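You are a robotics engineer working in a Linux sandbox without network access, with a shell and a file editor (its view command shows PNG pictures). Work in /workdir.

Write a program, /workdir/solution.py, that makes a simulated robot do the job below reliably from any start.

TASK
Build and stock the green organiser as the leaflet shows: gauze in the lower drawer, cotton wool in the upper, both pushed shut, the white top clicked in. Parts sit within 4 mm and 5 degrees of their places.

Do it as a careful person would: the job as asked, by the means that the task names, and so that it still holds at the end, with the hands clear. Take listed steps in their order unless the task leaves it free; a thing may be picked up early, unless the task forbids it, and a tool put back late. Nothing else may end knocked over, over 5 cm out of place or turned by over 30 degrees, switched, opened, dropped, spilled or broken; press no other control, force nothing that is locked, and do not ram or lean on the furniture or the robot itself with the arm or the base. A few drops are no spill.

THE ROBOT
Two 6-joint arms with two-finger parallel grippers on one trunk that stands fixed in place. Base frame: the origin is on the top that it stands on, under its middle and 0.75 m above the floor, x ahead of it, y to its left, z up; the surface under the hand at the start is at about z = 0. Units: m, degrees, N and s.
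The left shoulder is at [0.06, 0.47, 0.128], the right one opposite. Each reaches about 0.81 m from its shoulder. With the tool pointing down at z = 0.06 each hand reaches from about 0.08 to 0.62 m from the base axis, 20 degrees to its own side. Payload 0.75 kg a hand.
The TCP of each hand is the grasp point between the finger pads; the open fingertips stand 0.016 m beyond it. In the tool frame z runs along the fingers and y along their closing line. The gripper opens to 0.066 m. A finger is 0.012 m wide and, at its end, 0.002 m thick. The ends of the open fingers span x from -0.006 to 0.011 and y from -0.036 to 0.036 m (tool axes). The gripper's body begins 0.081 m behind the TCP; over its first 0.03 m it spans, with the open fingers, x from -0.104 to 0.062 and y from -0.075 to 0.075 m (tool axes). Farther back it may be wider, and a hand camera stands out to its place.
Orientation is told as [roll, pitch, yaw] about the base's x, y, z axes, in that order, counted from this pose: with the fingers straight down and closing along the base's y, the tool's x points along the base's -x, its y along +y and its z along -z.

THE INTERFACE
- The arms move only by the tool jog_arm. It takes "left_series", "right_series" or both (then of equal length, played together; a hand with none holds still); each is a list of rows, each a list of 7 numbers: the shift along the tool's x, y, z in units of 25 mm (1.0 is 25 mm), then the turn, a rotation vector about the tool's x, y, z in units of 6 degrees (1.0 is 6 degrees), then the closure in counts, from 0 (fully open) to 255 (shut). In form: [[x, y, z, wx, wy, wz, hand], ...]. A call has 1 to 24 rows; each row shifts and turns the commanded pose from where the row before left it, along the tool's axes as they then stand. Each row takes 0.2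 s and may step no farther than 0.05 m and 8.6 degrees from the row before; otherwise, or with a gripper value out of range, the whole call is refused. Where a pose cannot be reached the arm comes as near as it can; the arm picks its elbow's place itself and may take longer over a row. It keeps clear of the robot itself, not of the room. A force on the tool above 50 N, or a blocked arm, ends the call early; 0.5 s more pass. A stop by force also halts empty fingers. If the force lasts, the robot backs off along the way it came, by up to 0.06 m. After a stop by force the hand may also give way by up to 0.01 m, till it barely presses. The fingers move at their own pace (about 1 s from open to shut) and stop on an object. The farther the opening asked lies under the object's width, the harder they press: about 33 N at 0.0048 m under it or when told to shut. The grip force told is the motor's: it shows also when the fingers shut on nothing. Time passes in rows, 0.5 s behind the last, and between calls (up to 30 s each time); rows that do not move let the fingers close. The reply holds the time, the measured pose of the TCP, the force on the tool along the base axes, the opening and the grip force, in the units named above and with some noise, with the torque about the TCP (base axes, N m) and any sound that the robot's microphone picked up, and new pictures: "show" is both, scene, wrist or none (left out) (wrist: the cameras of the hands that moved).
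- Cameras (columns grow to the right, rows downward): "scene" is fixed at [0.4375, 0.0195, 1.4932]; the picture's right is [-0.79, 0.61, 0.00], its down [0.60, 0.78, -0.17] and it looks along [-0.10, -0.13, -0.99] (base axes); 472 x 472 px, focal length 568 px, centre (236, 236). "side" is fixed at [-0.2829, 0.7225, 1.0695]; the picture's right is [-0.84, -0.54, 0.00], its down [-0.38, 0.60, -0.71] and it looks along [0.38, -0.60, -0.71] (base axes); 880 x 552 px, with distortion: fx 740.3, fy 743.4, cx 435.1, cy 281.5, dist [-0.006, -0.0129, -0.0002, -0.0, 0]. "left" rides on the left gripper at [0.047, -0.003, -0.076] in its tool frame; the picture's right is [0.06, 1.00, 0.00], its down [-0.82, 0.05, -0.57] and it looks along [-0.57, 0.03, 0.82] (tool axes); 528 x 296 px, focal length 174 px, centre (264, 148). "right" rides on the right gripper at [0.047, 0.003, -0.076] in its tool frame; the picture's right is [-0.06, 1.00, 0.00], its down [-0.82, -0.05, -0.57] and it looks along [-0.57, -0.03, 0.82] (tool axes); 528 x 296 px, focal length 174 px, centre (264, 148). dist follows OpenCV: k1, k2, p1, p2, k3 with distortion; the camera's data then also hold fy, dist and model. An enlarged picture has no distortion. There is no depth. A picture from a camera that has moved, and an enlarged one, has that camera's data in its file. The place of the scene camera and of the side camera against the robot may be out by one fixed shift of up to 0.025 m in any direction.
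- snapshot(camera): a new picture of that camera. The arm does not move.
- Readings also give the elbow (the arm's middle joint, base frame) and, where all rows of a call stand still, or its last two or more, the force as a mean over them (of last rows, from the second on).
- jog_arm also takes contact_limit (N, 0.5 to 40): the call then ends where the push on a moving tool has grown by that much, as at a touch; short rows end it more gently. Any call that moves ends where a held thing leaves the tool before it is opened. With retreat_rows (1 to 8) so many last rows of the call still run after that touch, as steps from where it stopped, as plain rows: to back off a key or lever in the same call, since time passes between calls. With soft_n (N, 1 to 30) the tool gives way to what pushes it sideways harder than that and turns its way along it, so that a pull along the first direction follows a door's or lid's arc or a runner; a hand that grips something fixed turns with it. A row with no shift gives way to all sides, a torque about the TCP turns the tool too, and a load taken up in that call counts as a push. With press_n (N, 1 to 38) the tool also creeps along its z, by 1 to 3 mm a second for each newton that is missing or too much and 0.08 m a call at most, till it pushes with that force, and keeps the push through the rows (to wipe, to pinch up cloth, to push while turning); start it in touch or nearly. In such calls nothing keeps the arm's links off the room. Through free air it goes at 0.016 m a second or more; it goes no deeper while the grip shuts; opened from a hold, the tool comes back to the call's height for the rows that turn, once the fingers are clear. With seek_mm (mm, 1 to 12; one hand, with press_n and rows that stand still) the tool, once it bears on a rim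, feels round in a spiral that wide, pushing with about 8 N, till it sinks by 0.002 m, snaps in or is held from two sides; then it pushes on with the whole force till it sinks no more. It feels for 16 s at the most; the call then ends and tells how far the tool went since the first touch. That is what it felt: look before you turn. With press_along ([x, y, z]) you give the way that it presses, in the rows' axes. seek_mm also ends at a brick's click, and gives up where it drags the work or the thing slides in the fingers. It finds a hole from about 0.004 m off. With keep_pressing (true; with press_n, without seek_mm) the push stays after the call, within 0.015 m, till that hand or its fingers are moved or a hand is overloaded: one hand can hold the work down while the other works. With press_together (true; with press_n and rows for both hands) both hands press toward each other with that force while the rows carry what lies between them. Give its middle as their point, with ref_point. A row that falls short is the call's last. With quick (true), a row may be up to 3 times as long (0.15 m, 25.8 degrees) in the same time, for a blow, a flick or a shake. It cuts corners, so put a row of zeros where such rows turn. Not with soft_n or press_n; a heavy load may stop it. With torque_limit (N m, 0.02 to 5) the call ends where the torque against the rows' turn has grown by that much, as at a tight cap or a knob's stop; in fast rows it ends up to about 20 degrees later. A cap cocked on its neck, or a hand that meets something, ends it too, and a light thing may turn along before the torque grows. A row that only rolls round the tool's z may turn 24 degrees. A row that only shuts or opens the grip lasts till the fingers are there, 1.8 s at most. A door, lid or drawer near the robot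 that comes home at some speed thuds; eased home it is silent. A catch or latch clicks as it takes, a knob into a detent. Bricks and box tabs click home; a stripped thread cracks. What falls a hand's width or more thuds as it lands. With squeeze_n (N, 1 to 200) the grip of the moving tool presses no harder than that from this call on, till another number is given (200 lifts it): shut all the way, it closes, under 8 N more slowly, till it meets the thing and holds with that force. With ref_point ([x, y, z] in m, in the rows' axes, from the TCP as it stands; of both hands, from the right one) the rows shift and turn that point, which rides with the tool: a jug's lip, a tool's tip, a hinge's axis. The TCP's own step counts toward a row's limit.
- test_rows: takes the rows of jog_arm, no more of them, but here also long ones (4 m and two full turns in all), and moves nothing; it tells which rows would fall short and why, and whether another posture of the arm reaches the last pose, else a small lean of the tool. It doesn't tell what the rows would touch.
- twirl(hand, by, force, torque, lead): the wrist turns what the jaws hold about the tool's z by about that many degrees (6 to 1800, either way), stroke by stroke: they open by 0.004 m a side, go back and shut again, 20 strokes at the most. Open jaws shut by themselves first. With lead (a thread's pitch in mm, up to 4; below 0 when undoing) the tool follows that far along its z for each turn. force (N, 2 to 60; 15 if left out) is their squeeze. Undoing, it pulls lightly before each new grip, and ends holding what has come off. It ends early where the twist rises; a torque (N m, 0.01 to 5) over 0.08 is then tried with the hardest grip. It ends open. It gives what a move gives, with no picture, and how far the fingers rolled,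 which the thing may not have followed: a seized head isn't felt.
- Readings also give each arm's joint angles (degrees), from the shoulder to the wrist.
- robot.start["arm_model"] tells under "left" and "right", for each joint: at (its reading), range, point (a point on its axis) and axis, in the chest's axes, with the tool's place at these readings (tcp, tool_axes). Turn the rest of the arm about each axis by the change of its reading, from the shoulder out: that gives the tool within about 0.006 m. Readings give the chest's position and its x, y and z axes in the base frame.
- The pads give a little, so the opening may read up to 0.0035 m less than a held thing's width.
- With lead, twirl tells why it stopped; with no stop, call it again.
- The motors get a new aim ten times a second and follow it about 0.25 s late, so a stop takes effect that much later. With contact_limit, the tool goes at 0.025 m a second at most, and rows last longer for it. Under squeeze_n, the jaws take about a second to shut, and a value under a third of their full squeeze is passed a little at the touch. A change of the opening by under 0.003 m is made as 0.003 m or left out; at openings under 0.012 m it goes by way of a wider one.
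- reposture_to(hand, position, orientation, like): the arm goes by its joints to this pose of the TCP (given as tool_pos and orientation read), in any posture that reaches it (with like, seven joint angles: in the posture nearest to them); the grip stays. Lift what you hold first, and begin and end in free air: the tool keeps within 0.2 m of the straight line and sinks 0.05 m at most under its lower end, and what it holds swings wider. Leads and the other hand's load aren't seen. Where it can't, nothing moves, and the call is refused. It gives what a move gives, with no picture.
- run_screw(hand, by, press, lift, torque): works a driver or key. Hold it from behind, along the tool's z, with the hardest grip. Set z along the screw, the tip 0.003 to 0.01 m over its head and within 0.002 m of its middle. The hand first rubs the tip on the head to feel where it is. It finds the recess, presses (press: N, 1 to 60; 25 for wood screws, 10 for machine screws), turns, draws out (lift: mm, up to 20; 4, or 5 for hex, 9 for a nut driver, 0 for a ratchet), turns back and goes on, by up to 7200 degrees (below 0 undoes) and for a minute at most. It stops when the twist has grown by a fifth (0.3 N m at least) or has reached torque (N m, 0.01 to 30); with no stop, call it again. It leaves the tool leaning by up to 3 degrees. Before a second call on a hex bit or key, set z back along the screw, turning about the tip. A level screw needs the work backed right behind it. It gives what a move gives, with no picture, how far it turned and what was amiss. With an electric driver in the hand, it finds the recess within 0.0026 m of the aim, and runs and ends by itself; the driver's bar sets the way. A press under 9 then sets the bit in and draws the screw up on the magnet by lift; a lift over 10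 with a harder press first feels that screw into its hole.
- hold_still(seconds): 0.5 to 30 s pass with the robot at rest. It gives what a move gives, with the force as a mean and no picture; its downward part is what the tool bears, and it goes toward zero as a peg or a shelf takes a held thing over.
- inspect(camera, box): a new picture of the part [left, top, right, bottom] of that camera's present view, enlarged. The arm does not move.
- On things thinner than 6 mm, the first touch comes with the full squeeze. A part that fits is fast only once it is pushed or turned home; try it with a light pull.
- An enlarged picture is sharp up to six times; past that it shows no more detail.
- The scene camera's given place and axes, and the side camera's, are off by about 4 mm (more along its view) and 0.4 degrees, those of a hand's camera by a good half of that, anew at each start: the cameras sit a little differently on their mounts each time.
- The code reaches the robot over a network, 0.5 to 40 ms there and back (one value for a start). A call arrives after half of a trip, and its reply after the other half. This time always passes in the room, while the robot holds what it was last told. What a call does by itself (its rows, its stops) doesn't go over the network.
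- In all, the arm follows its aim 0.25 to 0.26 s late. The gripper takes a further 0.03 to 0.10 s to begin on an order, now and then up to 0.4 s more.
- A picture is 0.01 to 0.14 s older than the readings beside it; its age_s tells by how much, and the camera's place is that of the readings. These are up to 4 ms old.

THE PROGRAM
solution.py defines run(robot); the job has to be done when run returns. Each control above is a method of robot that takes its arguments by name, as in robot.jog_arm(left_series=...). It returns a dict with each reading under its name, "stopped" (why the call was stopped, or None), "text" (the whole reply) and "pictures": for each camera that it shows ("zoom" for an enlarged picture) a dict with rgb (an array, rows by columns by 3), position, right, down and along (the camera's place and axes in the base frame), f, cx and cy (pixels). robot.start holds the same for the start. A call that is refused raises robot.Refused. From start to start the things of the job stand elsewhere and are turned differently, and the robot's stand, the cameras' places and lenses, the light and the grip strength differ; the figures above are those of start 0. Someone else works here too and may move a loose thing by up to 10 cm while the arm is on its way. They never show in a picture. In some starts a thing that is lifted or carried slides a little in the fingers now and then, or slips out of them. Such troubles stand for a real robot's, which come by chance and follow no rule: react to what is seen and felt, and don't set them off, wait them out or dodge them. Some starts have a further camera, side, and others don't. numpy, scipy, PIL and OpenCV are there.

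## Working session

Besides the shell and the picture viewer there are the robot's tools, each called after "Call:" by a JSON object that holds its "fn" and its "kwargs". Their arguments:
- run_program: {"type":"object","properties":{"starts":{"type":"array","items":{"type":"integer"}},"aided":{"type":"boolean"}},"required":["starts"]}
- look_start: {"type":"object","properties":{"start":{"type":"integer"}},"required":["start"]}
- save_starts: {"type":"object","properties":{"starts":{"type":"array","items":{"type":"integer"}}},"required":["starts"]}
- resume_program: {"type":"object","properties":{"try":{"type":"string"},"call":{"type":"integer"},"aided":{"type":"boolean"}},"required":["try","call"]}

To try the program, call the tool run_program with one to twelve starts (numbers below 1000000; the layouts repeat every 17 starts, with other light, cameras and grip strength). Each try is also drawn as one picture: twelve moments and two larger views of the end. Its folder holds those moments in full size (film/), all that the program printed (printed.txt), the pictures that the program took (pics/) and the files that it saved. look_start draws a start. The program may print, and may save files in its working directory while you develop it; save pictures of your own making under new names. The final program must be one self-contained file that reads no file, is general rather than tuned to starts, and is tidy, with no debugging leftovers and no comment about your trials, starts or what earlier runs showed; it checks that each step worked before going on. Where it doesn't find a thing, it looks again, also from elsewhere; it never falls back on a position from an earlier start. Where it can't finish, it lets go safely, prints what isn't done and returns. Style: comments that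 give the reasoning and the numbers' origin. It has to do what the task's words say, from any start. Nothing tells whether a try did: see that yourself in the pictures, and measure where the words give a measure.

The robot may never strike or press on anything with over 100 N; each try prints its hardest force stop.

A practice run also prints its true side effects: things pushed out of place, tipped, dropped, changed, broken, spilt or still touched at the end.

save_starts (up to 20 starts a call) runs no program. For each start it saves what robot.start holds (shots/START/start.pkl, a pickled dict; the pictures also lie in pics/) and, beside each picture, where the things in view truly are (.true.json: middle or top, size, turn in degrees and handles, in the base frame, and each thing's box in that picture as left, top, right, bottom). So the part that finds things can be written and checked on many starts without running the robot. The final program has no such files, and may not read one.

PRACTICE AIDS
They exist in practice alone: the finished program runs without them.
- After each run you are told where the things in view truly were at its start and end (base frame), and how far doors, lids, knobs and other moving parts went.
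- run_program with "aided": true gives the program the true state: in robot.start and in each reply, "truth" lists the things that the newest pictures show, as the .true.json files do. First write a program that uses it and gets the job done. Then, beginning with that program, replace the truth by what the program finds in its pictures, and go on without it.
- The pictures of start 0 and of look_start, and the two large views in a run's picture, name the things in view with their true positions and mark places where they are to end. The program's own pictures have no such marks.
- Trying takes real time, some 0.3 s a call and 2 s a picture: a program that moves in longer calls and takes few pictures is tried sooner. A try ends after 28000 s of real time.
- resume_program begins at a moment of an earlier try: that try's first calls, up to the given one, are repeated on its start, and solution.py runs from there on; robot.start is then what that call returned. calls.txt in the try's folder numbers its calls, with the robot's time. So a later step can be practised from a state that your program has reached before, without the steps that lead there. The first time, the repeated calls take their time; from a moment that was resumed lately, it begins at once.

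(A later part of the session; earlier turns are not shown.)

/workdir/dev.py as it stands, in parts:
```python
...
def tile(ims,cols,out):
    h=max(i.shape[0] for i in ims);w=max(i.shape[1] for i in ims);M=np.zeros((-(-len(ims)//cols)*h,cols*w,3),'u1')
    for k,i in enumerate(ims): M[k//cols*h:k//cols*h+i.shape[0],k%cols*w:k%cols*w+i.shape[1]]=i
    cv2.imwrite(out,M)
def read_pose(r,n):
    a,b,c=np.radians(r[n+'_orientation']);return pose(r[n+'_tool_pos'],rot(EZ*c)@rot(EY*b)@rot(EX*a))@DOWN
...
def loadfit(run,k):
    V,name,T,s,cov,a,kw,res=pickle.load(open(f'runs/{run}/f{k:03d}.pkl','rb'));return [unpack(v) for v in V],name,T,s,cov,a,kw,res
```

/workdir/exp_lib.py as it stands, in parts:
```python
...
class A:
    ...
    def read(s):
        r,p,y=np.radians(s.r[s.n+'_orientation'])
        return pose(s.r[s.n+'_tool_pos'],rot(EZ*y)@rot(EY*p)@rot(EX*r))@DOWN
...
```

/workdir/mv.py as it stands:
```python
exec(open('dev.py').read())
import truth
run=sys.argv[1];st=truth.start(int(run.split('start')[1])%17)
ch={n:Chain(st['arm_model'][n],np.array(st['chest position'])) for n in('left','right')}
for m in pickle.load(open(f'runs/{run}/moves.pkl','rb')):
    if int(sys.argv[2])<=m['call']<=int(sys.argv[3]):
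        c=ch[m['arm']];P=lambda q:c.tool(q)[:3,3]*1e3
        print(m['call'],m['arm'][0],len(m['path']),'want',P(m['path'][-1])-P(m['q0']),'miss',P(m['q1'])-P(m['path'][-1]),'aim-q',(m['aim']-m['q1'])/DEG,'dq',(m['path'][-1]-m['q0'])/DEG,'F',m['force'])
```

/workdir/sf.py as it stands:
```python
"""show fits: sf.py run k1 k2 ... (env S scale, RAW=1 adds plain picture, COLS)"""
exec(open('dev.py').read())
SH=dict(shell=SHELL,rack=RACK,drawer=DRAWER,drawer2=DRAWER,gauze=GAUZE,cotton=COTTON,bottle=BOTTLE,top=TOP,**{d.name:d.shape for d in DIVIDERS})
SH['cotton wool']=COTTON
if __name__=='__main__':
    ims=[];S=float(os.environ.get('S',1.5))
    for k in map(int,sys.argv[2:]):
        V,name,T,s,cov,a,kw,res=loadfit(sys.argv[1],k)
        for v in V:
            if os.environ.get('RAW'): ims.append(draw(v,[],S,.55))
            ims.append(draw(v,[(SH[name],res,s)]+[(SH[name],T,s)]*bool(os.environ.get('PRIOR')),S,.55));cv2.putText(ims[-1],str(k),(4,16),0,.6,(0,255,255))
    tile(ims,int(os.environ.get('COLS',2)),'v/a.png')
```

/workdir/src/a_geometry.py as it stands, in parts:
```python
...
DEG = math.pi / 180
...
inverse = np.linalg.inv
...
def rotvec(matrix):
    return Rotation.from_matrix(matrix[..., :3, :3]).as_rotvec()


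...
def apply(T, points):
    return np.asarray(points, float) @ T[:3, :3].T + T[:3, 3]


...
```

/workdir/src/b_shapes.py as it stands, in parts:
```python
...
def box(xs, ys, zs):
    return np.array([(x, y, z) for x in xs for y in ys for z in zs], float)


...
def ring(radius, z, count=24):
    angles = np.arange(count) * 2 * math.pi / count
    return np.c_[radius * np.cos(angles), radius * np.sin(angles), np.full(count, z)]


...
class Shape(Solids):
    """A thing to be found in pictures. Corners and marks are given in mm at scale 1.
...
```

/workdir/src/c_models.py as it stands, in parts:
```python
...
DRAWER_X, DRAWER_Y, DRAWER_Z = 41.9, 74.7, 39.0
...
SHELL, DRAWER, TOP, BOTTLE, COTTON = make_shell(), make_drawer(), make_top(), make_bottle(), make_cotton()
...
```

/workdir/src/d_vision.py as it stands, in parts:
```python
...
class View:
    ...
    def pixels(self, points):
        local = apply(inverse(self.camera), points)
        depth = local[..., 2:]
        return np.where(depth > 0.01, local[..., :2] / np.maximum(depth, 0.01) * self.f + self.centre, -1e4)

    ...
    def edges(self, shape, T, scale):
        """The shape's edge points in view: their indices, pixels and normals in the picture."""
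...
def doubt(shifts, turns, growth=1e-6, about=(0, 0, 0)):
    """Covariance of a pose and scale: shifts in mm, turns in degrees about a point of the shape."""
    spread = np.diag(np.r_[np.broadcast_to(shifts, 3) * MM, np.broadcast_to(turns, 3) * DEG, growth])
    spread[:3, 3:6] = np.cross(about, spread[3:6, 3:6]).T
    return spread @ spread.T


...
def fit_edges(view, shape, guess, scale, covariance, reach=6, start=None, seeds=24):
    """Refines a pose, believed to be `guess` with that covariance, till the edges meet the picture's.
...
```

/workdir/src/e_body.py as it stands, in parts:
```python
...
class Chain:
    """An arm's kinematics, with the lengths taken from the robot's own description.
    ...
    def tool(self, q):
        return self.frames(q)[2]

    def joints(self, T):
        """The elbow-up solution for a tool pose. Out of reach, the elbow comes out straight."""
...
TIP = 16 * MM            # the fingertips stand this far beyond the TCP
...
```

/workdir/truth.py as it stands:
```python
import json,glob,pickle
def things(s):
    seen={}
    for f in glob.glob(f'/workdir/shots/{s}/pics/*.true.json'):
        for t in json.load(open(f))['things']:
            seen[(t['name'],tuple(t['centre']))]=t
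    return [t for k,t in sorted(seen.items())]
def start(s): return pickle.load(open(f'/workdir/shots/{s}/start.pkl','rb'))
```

```bash
cd /workdir && RAW=1 S=1.5 python3 sf.py 017_start12 46 53 55 164 && cp v/a.png v/b.png && RAW=1 S=1.5 python3 sf.py 017_start13 28 30 34 36
```

```text
(no output)
```

View /workdir/v/b.png

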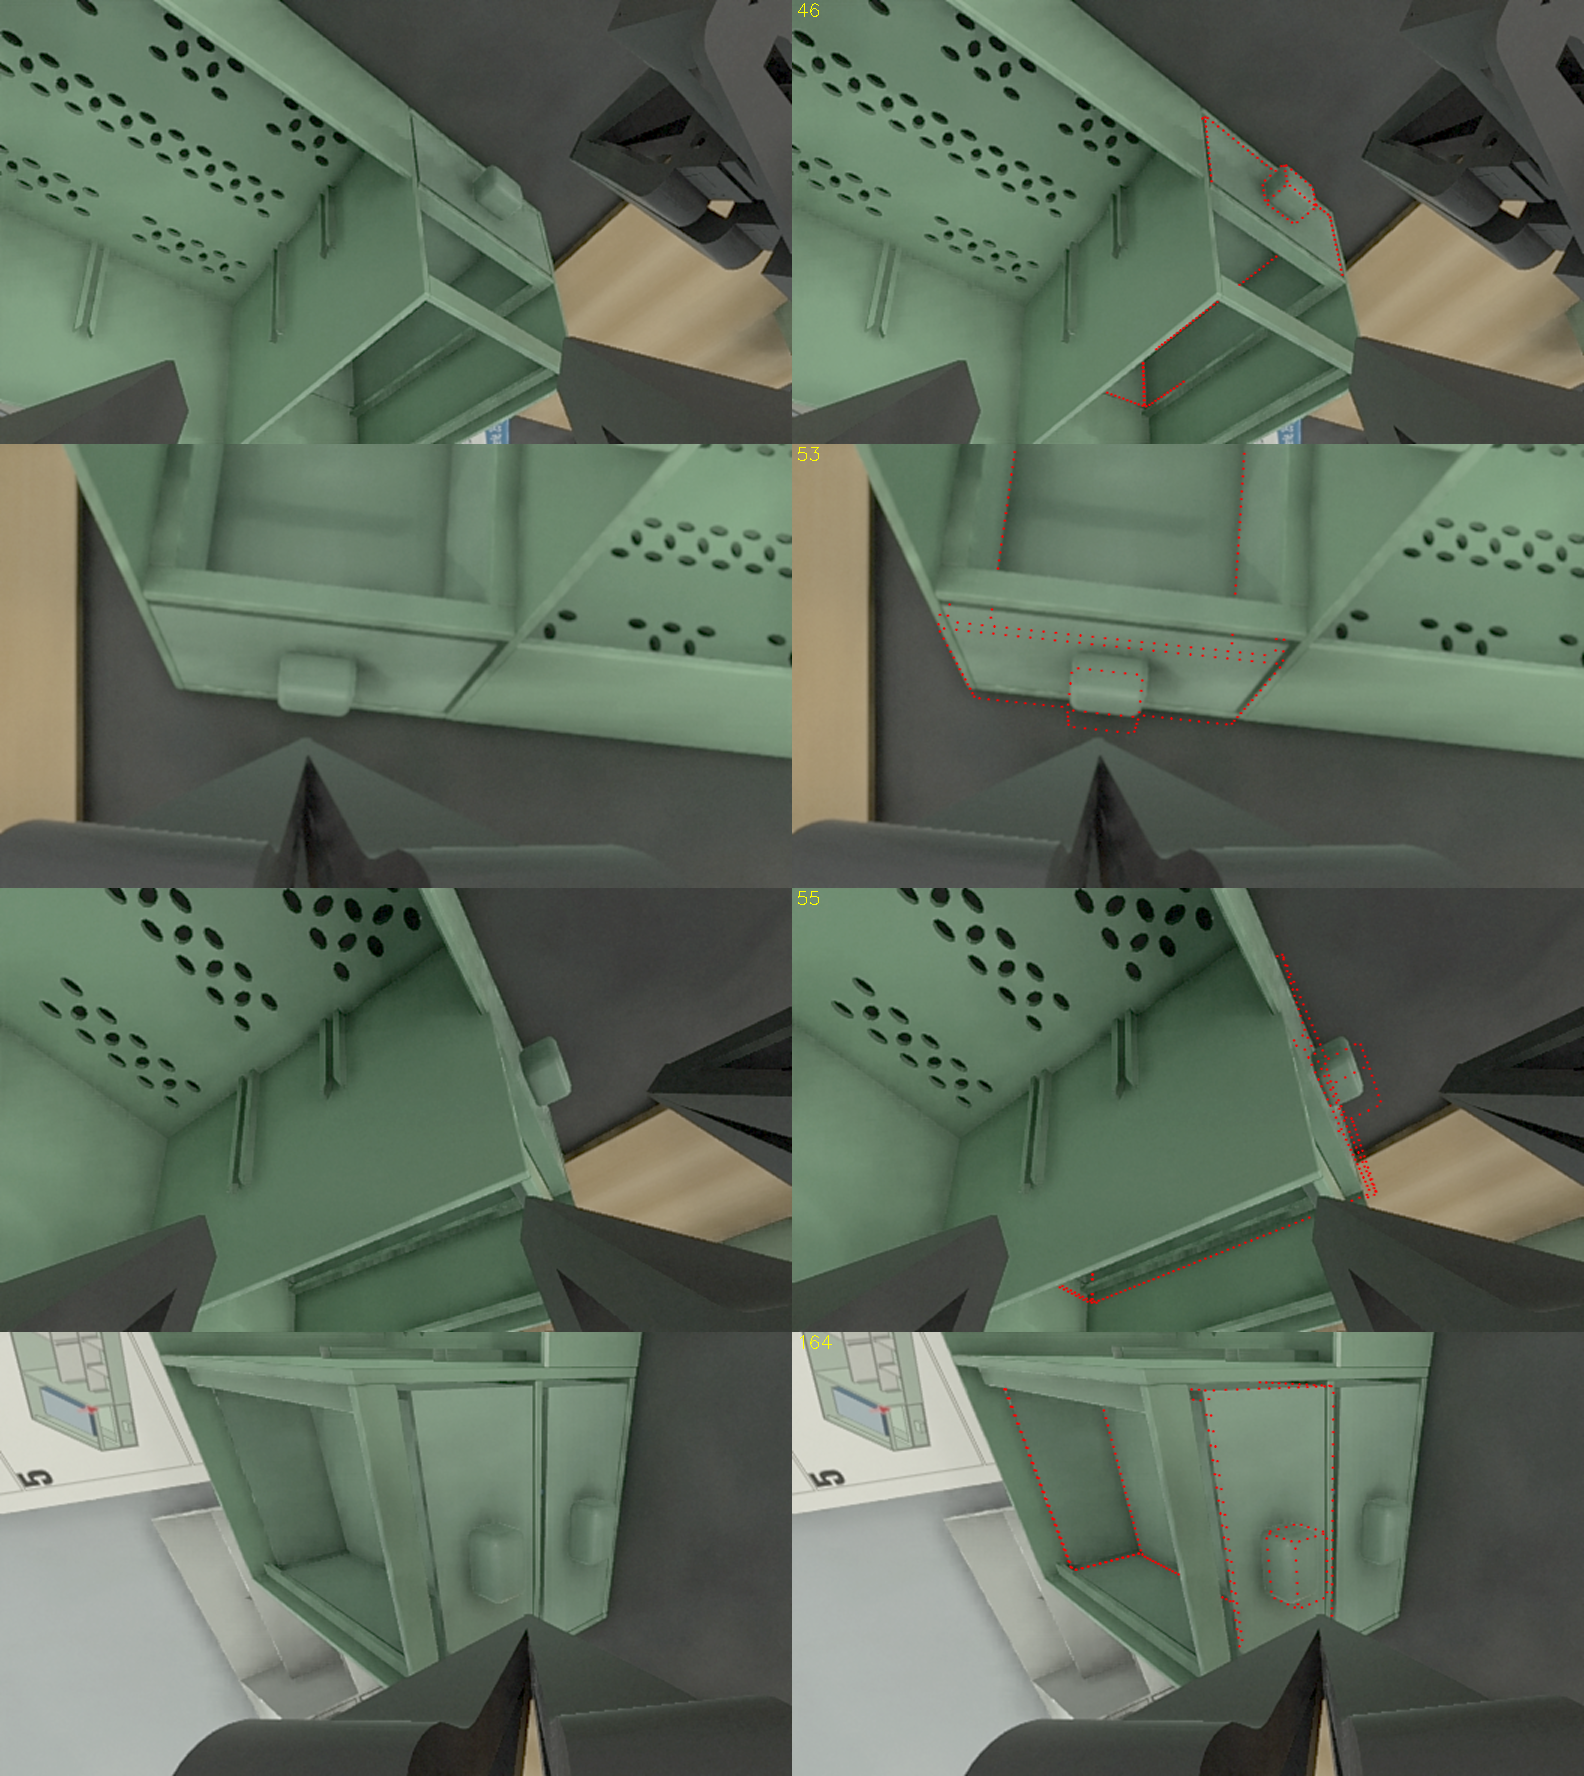

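View /workdir/v/a.png

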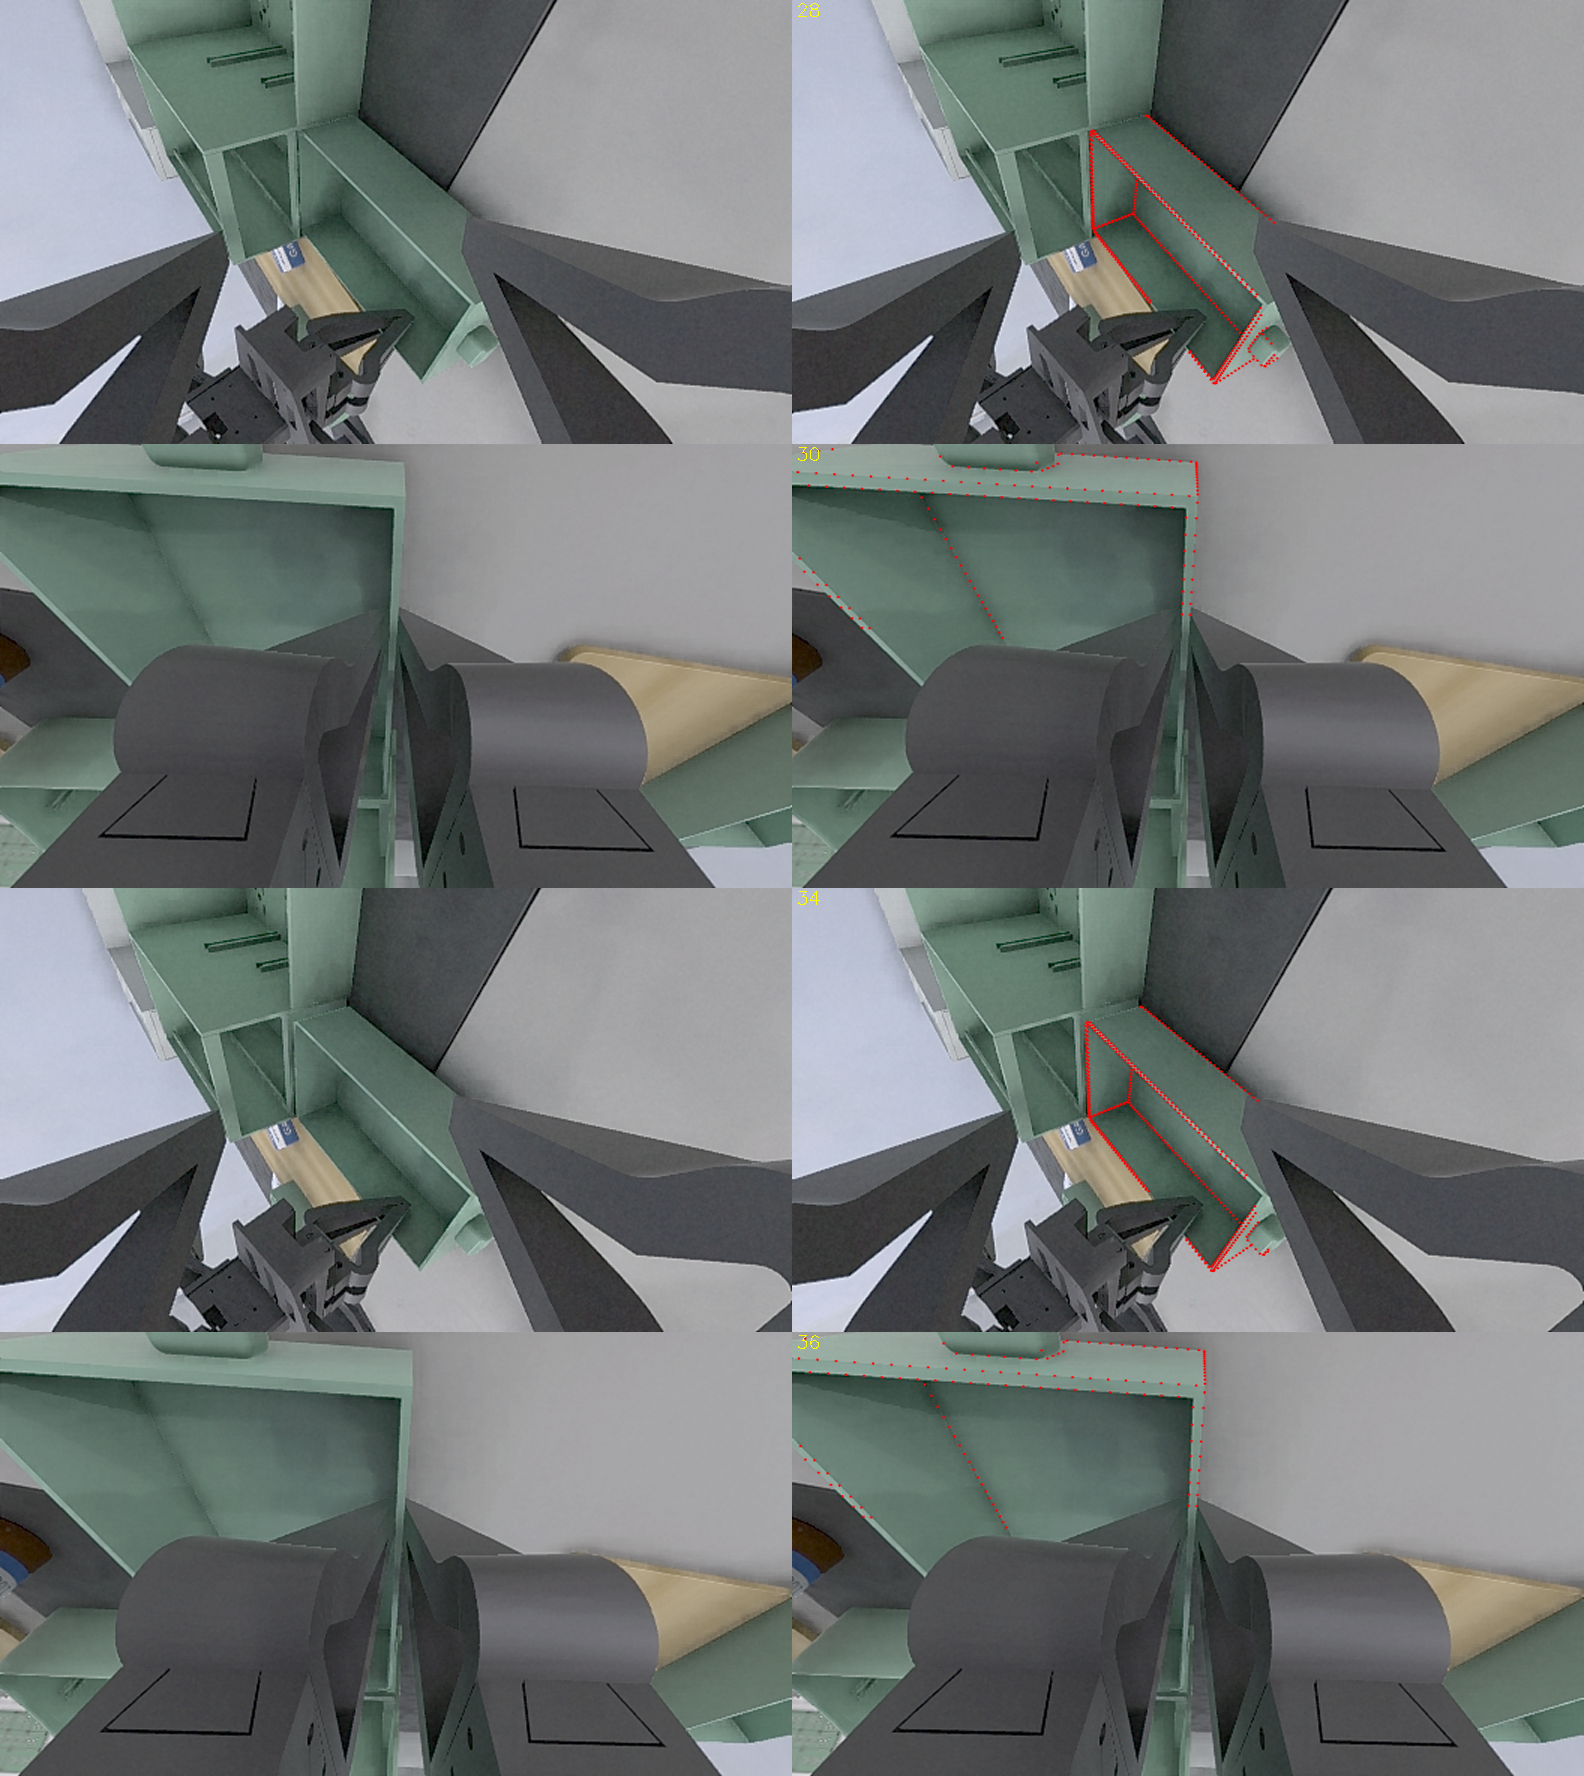

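```bash
cd /workdir && cat > an18.py <<'E'
exec(open('dev.py').read())
import truth,re
for run in ['017_start12','017_start13','016_start12','016_start13','014_start0','014_start3']:
  if not os.path.exists(f'runs/{run}/replies.txt'): continue
  st=truth.start(int(run.split('start')[1])%17)
  R={int(b.split()[0]):b for b in open(f'runs/{run}/replies.txt').read().split('--- ')[1:]}
  for n in('left','right'):
    c=Chain(st['arm_model'][n],np.array(st['chest position']));X=[];Y=[]
    for m in pickle.load(open(f'runs/{run}/moves.pkl','rb')):
        if m['arm']!=n or (run=='017_start12' and m['call']>382): continue
        tq=eval(re.search(n+r'_ft_torque: (\[.*?\])',R[m['call']]).group(1))
        q=m['q1']-m['offsets'];T=c.tool(q)
        J=np.array([np.r_[(c.tool(q+1e-5*e)-T)[:3,3],rotvec(c.tool(q+1e-5*e)[:3,:3]@T[:3,:3].T)]/1e-5 for e in np.eye(6)])
        X.append(m['aim']-m['q1']);Y.append(J@np.r_[m['force'],tq])
    X=np.array(X);Y=np.array(Y)
    P=[np.polyfit(X[:,j],Y[:,j],1) for j in range(6)]
    print(run,n,len(X),'K',np.array([p[0] for p in P]).round(1),'r',np.array([np.corrcoef(X[:,j],Y[:,j])[0,1] for j in range(6)]),'tau sd',Y.std(0))
E
python3 an18.py; grep -A28 -E '^--- 383 ' runs/017_start12/replies.txt | cut -c1-250; python3 -c "
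import truth;s=truth.start(0);print([k for k in s])"
```

```text
017_start12 left 135 K [  -1.2  -78.2 -102.1    2.   -61.4    0.1] r [-0.01 -0.6  -0.39  0.06 -0.2   0.01] tau sd [0.77 1.65 2.36 0.32 1.76 0.05]
017_start12 right 98 K [  23.5  -78.1 -161.6   -4.6  -18.2   -1.2] r [ 0.13 -0.57 -0.62 -0.1  -0.06 -0.15] tau sd [0.56 1.7  2.47 0.32 1.59 0.05]
017_start13 left 64 K [ -68.9 -130.8 -201.5  -34.4  -23.2   -5.1] r [-0.9  -0.82 -0.76 -0.63 -0.11 -0.61] tau sd [0.91 2.33 2.5  0.62 1.32 0.08]
017_start13 right 27 K [ -74.5 -159.6 -238.6   -8.   -76.    -4.7] r [-0.84 -0.72 -0.81 -0.13 -0.22 -0.59] tau sd [1.35 2.92 3.72 0.51 2.   0.08]
016_start12 left 38 K [ -11.5  -87.5 -184.7   -1.1 -119.7    1.4] r [-0.07 -0.74 -0.62 -0.03 -0.46  0.19] tau sd [0.57 1.43 2.13 0.25 1.49 0.04]
016_start12 right 31 K [ -32.7 -110.6 -142.    -6.7  -40.4    3.5] r [-0.32 -0.72 -0.59 -0.11 -0.16  0.46] tau sd [0.29 1.68 2.09 0.34 1.3  0.04]
016_start13 left 45 K [ -39.4 -102.9 -181.6    6.6   -1.4   -0.1] r [-0.3  -0.77 -0.69  0.22 -0.01 -0.01] tau sd [0.52 1.67 2.07 0.23 1.25 0.05]
016_start13 right 27 K [  60.  -103.1 -236.     6.2 -110.9    4. ] r [ 0.26 -0.72 -0.79  0.12 -0.38  0.48] tau sd [0.98 1.51 2.43 0.44 1.68 0.05]
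--- 383 jog_arm [('right_series', 12), ('press_n', 30), ('press_along', [-0.25179694203512953, 0.24268938845158305, 0.9368565315536602])]
time: 611.3
left_tool_pos: [0.3007, 0.0134, 0.1628]
left_orientation: [-60.3, 25.1, 80.3]
left_ft_force: [-1.0, -1.7, 3.8]
left_mean force: [-0.21, -1.54, 3.74]
left_ft_torque: [0.04, -0.01, 0.26]
left_gripper_width: 0.0659
left_grip_force: 0.0
left_joint angles: [78.7, 14.8, 0.0, 105.3, -79.7, 48.4, -133.9]
left_elbow: [0.0859, 0.3391, 0.4031]
right_tool_pos: [0.479, -0.0445, 0.1115]
right_orientation: [-21.9, 14.1, 178.0]
right_ft_force: [8.1, 6.4, 35.5]
right_mean force: [5.28, 4.32, 23.14]
right_ft_torque: [-0.38, -0.15, 0.03]
right_gripper_width: 0.0
right_grip_force: 25.7
right_joint angles: [43.5, 33.9, 0.0, 66.2, 7.0, 54.8, -140.0]
right_elbow: [0.2169, -0.3208, 0.3438]
right joints allow a turn about the tool's z of: [310.0, -30.0]
chest position: [0.0001, -0.0002, 0.1281]
chest axes: [[1.0, 0.0, 0.0005], [0.0, 1.0, 0.0], [-0.0005, 0.0, 1.0]]
heard: snap
--- 384 jog_arm [('right_series', 6)]
time: 613.0
left_tool_pos: [0.3007, 0.0134, 0.1628]
left_orientation: [-60.3, 25.1, 80.3]
left_ft_force: [-0.3, -1.3, 4.1]
['stopped', 'text', 'time', 'left_tool_pos', 'left_orientation', 'left_ft_force', 'left_ft_torque', 'left_gripper_width', 'left_grip_force', 'left_joint angles', 'left_elbow', 'right_tool_pos', 'right_orientation', 'right_ft_force', 'right_ft_torque', 'right_gripper_width', 'right_grip_force', 'right_joint angles', 'right_elbow', 'chest position', 'chest axes', 'pictures', 'arm_model']
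```

```bash
cd /workdir && cat > an18.py <<'E'
exec(open('dev.py').read())
import truth,re
run='017_start12';st=truth.start(12);n='right'
R={int(b.split()[0]):{l.split(': ')[0]:eval(l.split(': ')[1]) for l in b.split('\n')[1:] if ': [' in l} for b in open(f'runs/{run}/replies.txt').read().split('--- ')[1:]}
c=Chain(st['arm_model'][n],np.array(st['chest position']))
M={m['call']:m for m in pickle.load(open(f'runs/{run}/moves.pkl','rb')) if m['arm']==n}
for k in [k for k in M if k>388]:
    m=M[k];X=c.tool(m['q1']-m['offsets'])@inverse(c.tool(m['aim']-m['offsets']))
    T=read_pose(R[383],n);C=X@T;q=c.joints(T);dq=c.joints(C)-q
    tip=lambda q:apply(c.tool(q),(0,0,TIP))
    J=np.array([(tip(q+m['offsets']+1e-5*e)-tip(q+m['offsets']))/1e-5 for e in np.eye(6)])
    print(k,'cmd-read',(C-T)[:3,3]*1e3,'cmd-before',(C-read_pose(R[382],n))[:3,3]*1e3,'dq',dq/DEG,'tau',-J@R[383]['right_ft_force'],'K',-J@R[383]['right_ft_force']/dq)
    K=np.array([43,265,227,10,37,10.4]);print('  F by menagerie',np.linalg.lstsq(J[[0,1,2,4]]/K[[0,1,2,4],None],-dq[[0,1,2,4]],rcond=None)[0],K*dq)
print(J, (tip(q+m['offsets'])-tip(c.joints(read_pose(R[382],n))+m['offsets']))*1e3)
E
python3 an18.py
```

```text
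389 cmd-read [-14.76  -9.15 -65.25] cmd-before [ -5.26  -0.15 -72.25] dq [ 0.28  4.84  2.31  0.17  0.75 -0.46] tau [ 0.92 21.99 16.37  0.08  5.35  0.  ] K [185.55 260.4  406.57  28.51 411.37  -0.  ]
  F by menagerie [-10.37 -11.52  36.32] [ 0.21 22.38  9.14  0.03  0.48 -0.08]
390 cmd-read [-16.37  -4.77 -63.73] cmd-before [ -6.87   4.23 -70.73] dq [ 0.62  4.89  2.03  0.5   0.54 -0.05] tau [ 0.92 21.99 16.37  0.08  5.35  0.  ] K [ 85.36 257.86 462.27   9.73 569.89  -0.  ]
  F by menagerie [-10.51 -12.27  35.92] [ 0.46 22.6   8.04  0.09  0.35 -0.01]
395 cmd-read [-18.39  -6.49 -66.03] cmd-before [ -8.89   2.51 -73.03] dq [0.68 4.69 2.77 0.37 0.33 0.03] tau [ 0.92 21.99 16.37  0.08  5.35  0.  ] K [ 77.83 268.7  339.    13.23 932.88   0.  ]
  F by menagerie [-11.06 -12.95  37.16] [ 0.51 21.69 10.96  0.06  0.21  0.01]
398 cmd-read [-19.16  -6.31 -64.92] cmd-before [ -9.66   2.69 -71.92] dq [ 0.77  4.59  2.7   0.25  0.59 -0.01] tau [ 0.92 21.99 16.37  0.08  5.35  0.  ] K [ 68.64 274.36 347.99  19.12 519.65  -0.  ]
  F by menagerie [-10.06 -12.06  36.14] [ 0.58 21.24 10.68  0.04  0.38 -0.  ]
[[-0.44  0.42  0.  ]
 [-0.02 -0.02 -0.61]
 [-0.17 -0.18 -0.39]
 [-0.13  0.12  0.  ]
 [-0.14 -0.14 -0.09]
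 [ 0.    0.    0.  ]] [ 8.82 11.48 -5.98]
```

```bash
cd /workdir && python3 mv.py 017_start12 315 328 | cut -c1-200; grep -E 'c(319|329)\] fit' runs/017_start12/printed.txt | sed 's/  */ /g' | cut -c1-180; grep -E 'fit .* drawer2?:' runs/017_start1[23]/printed.txt | awk '{print $1,$5,$8,$10}' | sed 's/runs.017_start//; s/.printed.txt:.//' | tr '\n' ';'
```

```text
315 r 1 want [-0.72 -1.73  1.66] miss [-1.32 -0.02 -1.63] aim-q [ 0.23 -1.34 -0.15 -0.43  0.09  0.42] dq [ 0.   -0.21  0.   -0.24  0.43  2.48] F [0.5, 0.0, -6.7]
316 r 1 want [1.33 0.08 1.76] miss [0.13 0.48 0.61] aim-q [ 0.26 -0.69 -0.31 -0.39 -0.05  0.34] dq [ 0.    0.   -0.28 -0.24  0.    0.39] F [-1.3, -1.2, -4.1]
317 r 18 want [  0.17  -0.83 -67.81] miss [0.02 1.27 0.75] aim-q [ 0.09 -0.01  0.58 -0.51 -0.09  0.53] dq [ -0.42   2.    10.1   -0.   -12.29  -1.25] F [0.6, 1.4, 4.7]
320 r 1 want [0. 0. 0.] miss [-0.86 -0.64 -0.15] aim-q [ 0.25 -0.68  0.05 -0.31 -0.33  0.  ] dq [ 0.    0.    0.    0.    0.   -3.49] F [-2.8, -2.4, -3.2]
321 r 1 want [0.95 0.02 0.22] miss [-0.29  0.19  0.37] aim-q [ 0.32 -0.65  0.11 -0.6  -0.3   0.69] dq [ 0.   -0.    0.   -0.21 -0.21  2.27] F [-1.6, -1.3, -1.1]
322 r 1 want [ 0.31 -0.33  0.09] miss [-0.3   0.33 -0.08] aim-q [ 0.24 -0.69  0.07 -0.5  -0.08  0.32] dq [ 0.    0.    0.   -0.14  0.    0.27] F [-1.8, -1.4, -1.9]
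323 r 1 want [ 0.28 -0.31  0.09] miss [-0.72 -0.72 -0.15] aim-q [ 0.28 -0.59 -0.1  -0.45 -0.13  0.2 ] dq [ 0.    0.    0.   -0.13  0.    0.  ] F [-5.4, -5.0, -4.5]
324 r 1 want [0.76 0.74 0.14] miss [-0.75 -0.75 -0.13] aim-q [ 0.26 -0.72  0.11 -0.39 -0.64  0.18] dq [ 0.    0.    0.    0.   -0.31 -0.62] F [-4.7, -3.2, -2.6]
325 r 1 want [ 1.17  0.75 -7.64] miss [0.93 1.5  0.15] aim-q [ 0.06 -0.14  0.63 -0.32 -0.08  0.61] dq [-0.09  0.75  0.33  0.08 -0.95  1.61] F [0.8, 0.5, 4.7]
327 r 3 want [-8.08  2.03 33.99] miss [0.79 1.65 1.  ] aim-q [ 0.2  -1.48  0.03 -0.15 -0.1  -0.05] dq [ 0.88 -2.53 -2.86  0.33  5.45 -0.31] F [-0.5, 0.1, -6.1]
[ 507s c319] fit 221 shell: match 0.62 sup 438 d [ 0.39 -0.02 -0.45 -0.25 -0.09 -0. ] sd [0.28 0.13 0.42 0.16 0.08 0.09] 0.2s
[ 507s c319] fit 222 shell*: match 0.62 sup 438 d [ 0.39 -0.02 -0.46 -0.25 -0.09 -0. ] sd [0.28 0.13 0.42 0.16 0.08 0.09] 0.6s
[ 507s c319] fit 223 shell: match 0.81 sup 307 d [-0.45 -0.44 -0.09 0.05 -0.03 -0.01] sd [0.15 0.14 0.21 0.08 0.16 0.06] 0.1s
[ 507s c319] fit 224 bottle: match 0.58 sup 65 d [ 0.3 1.17 0.33 0.11 -0.71 -0.05] sd [0.4 0.85 0.98 0.46 0.37 1.5 ] 0.0s
[ 508s c319] fit 225 bottle*: match 0.58 sup 65 d [ 0.33 1.18 0.36 0.08 -0.75 -0.02] sd [0.41 0.87 1.02 0.47 0.37 1.51] 0.2s
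[ 508s c319] fit 226 bottle: match 0.49 sup 42 d [-0.24 -1.04 -0.96 -0.11 0.31 -0.27] sd [0.25 0.31 0.44 0.24 0.19 1.47] 0.0s
[ 516s c329] fit 227 shell: match 0.83 sup 544 d [ 0.09 -0.06 -0.06 -0.13 0.1 -0.06] sd [0.1 0.1 0.22 0.06 0.12 0.05] 0.2s
[ 516s c329] fit 228 shell: match 0.64 sup 464 d [-0.01 0.07 -0.14 -0. -0.12 0.03] sd [0.26 0.13 0.39 0.14 0.07 0.08] 0.2s
[ 516s c329] fit 229 bottle: match 0.61 sup 85 d [ 0.61 3.2 4.1 -0.65 0.26 -0.2 ] sd [0.36 0.86 1.42 0.47 0.26 1.94] 0.0s
[ 516s c329] fit 230 bottle*: match 0.68 sup 96 d [ 1.14 5.06 7.53 -1.49 0.5 -1.3 ] sd [0.37 0.96 1.68 0.52 0.26 4.46] 0.1s
[ 517s c329] fit 231 bottle: match 0.54 sup 49 d [-0.31 -2.21 -3.53 0.76 -0.47 -0.13] sd [0.24 0.32 0.4 0.2 0.16 1.83] 0.0s
12 011 0.70 119;12 018 0.62 160;12 020 0.56 34;12 024 0.68 183;12 026 0.58 34;12 030 0.72 179;12 032 0.56 34;12 036 0.65 185;12 038 0.71 96;12 042 0.90 192;12 043 0.62 52;12 046 0.56 58;12 048 0.61 22;12 053 0.30 43;12 055 0.20 36;12 059 0.64 73;12 061 0.14 18;12 065 0.47 39;12 067 0.65 74;12 072 0.51 42;12 074 0.37 46;12 078 0.36 70;12 080 0.24 33;12 085 0.55 73;12 087 0.21 30;12 091 0.60 48;12 093 0.51 49;12 127 0.66 173;12 134 0.61 124;12 136 0.65 99;12 140 0.67 150;12 142 0.66 100;12 146 0.69 145;12 148 0.65 98;12 152 0.64 159;12 154 0.54 112;12 158 0.57 155;12 160 0.52 58;12 164 0.50 98;12 166 0.31 46;12 169 0.31 59;13 009 0.77 199;13 016 0.68 156;13 018 0.74 78;13 022 0.71 156;13 024 0.76 79;13 028 0.67 156;13 030 0.74 78;13 034 0.72 156;13 036 0.75 78;13 040 0.69 158;13 042 0.75 79;13 046 0.73 159;13 048 0.74 77;13 052 0.67 146;13 054 0.76 79;13 058 0.72 160;13 060 0.74 78;13 064 0.71 146;13 066 0.76 80;13 070 0.71 163;13 072 0.79 169;13 076 0.82 49;13 077 0.65 24;13 081 0.57 35;13 083 0.86 34;13 087 0.49 63;13 089 0.68 62;13 094 0.46 54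;13 096 0.51 40;13 099 0.38 8;
```

```bash
cd /workdir && cat > an18.py <<'E'
exec(open('dev.py').read())
ims=[]
def knob(a,d,z0,z1,r):
    ball=np.vstack([ring(r*math.cos(k*math.pi/6),r*math.sin(k*math.pi/6),12) for k in range(4)])[:,[0,2,1]]*(1,-1,1)
    return np.vstack([ball+p for p in box((r-a,a-r),(-DRAWER_Y,-DRAWER_Y-d+r),(z0+r,z1-r))])
P=list(map(float,sys.argv[1:]))
sets=[c*1e3 for c in DRAWER.corner_sets];sets[3]=knob(*P);D2=Shape(sets,'green');print(len(D2.planes),len(DRAWER.planes))
for run,ks in(('017_start12',[11,18,20,42,43,127,136,158,91]),('017_start13',[9,16,18,72,76,77])):
  for k in ks:
    V,name,T,s,cov,a,kw,res=loadfit(run,k);v=V[0]
    res=fit_edges(v,D2,res,s,doubt(1,.5),3).pose
    c=apply(res,np.array([0,-80,20])*1e-3*s);p=v.pixels(c);r=22e-3*v.f/apply(inverse(v.camera),c)[2]
    if (p<0).any() or (p>v.size).any(): continue
    z=150/r;A=np.array([[z,0,150-z*p[0]],[0,z,150-z*p[1]]])
    im=cv2.warpAffine(v.rgb[:,:,::-1],A,(300,300),flags=cv2.INTER_CUBIC);lo,hi=np.percentile(im[75:225,75:225],(2,99));im=(np.clip((im-lo)/(hi-lo),0,1)*255).astype('u1')
    for q in v.edges(D2,res,s)[1]@A[:,:2].T+A[:,2]: cv2.circle(im,tuple(np.round(q).astype(int)),1,(0,0,255),-1)
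    ims.append(im)
tile(ims,5,'v/a.png')
E
python3 an18.py 10.5 12 14 27 2.5
```

```text
110 50
```

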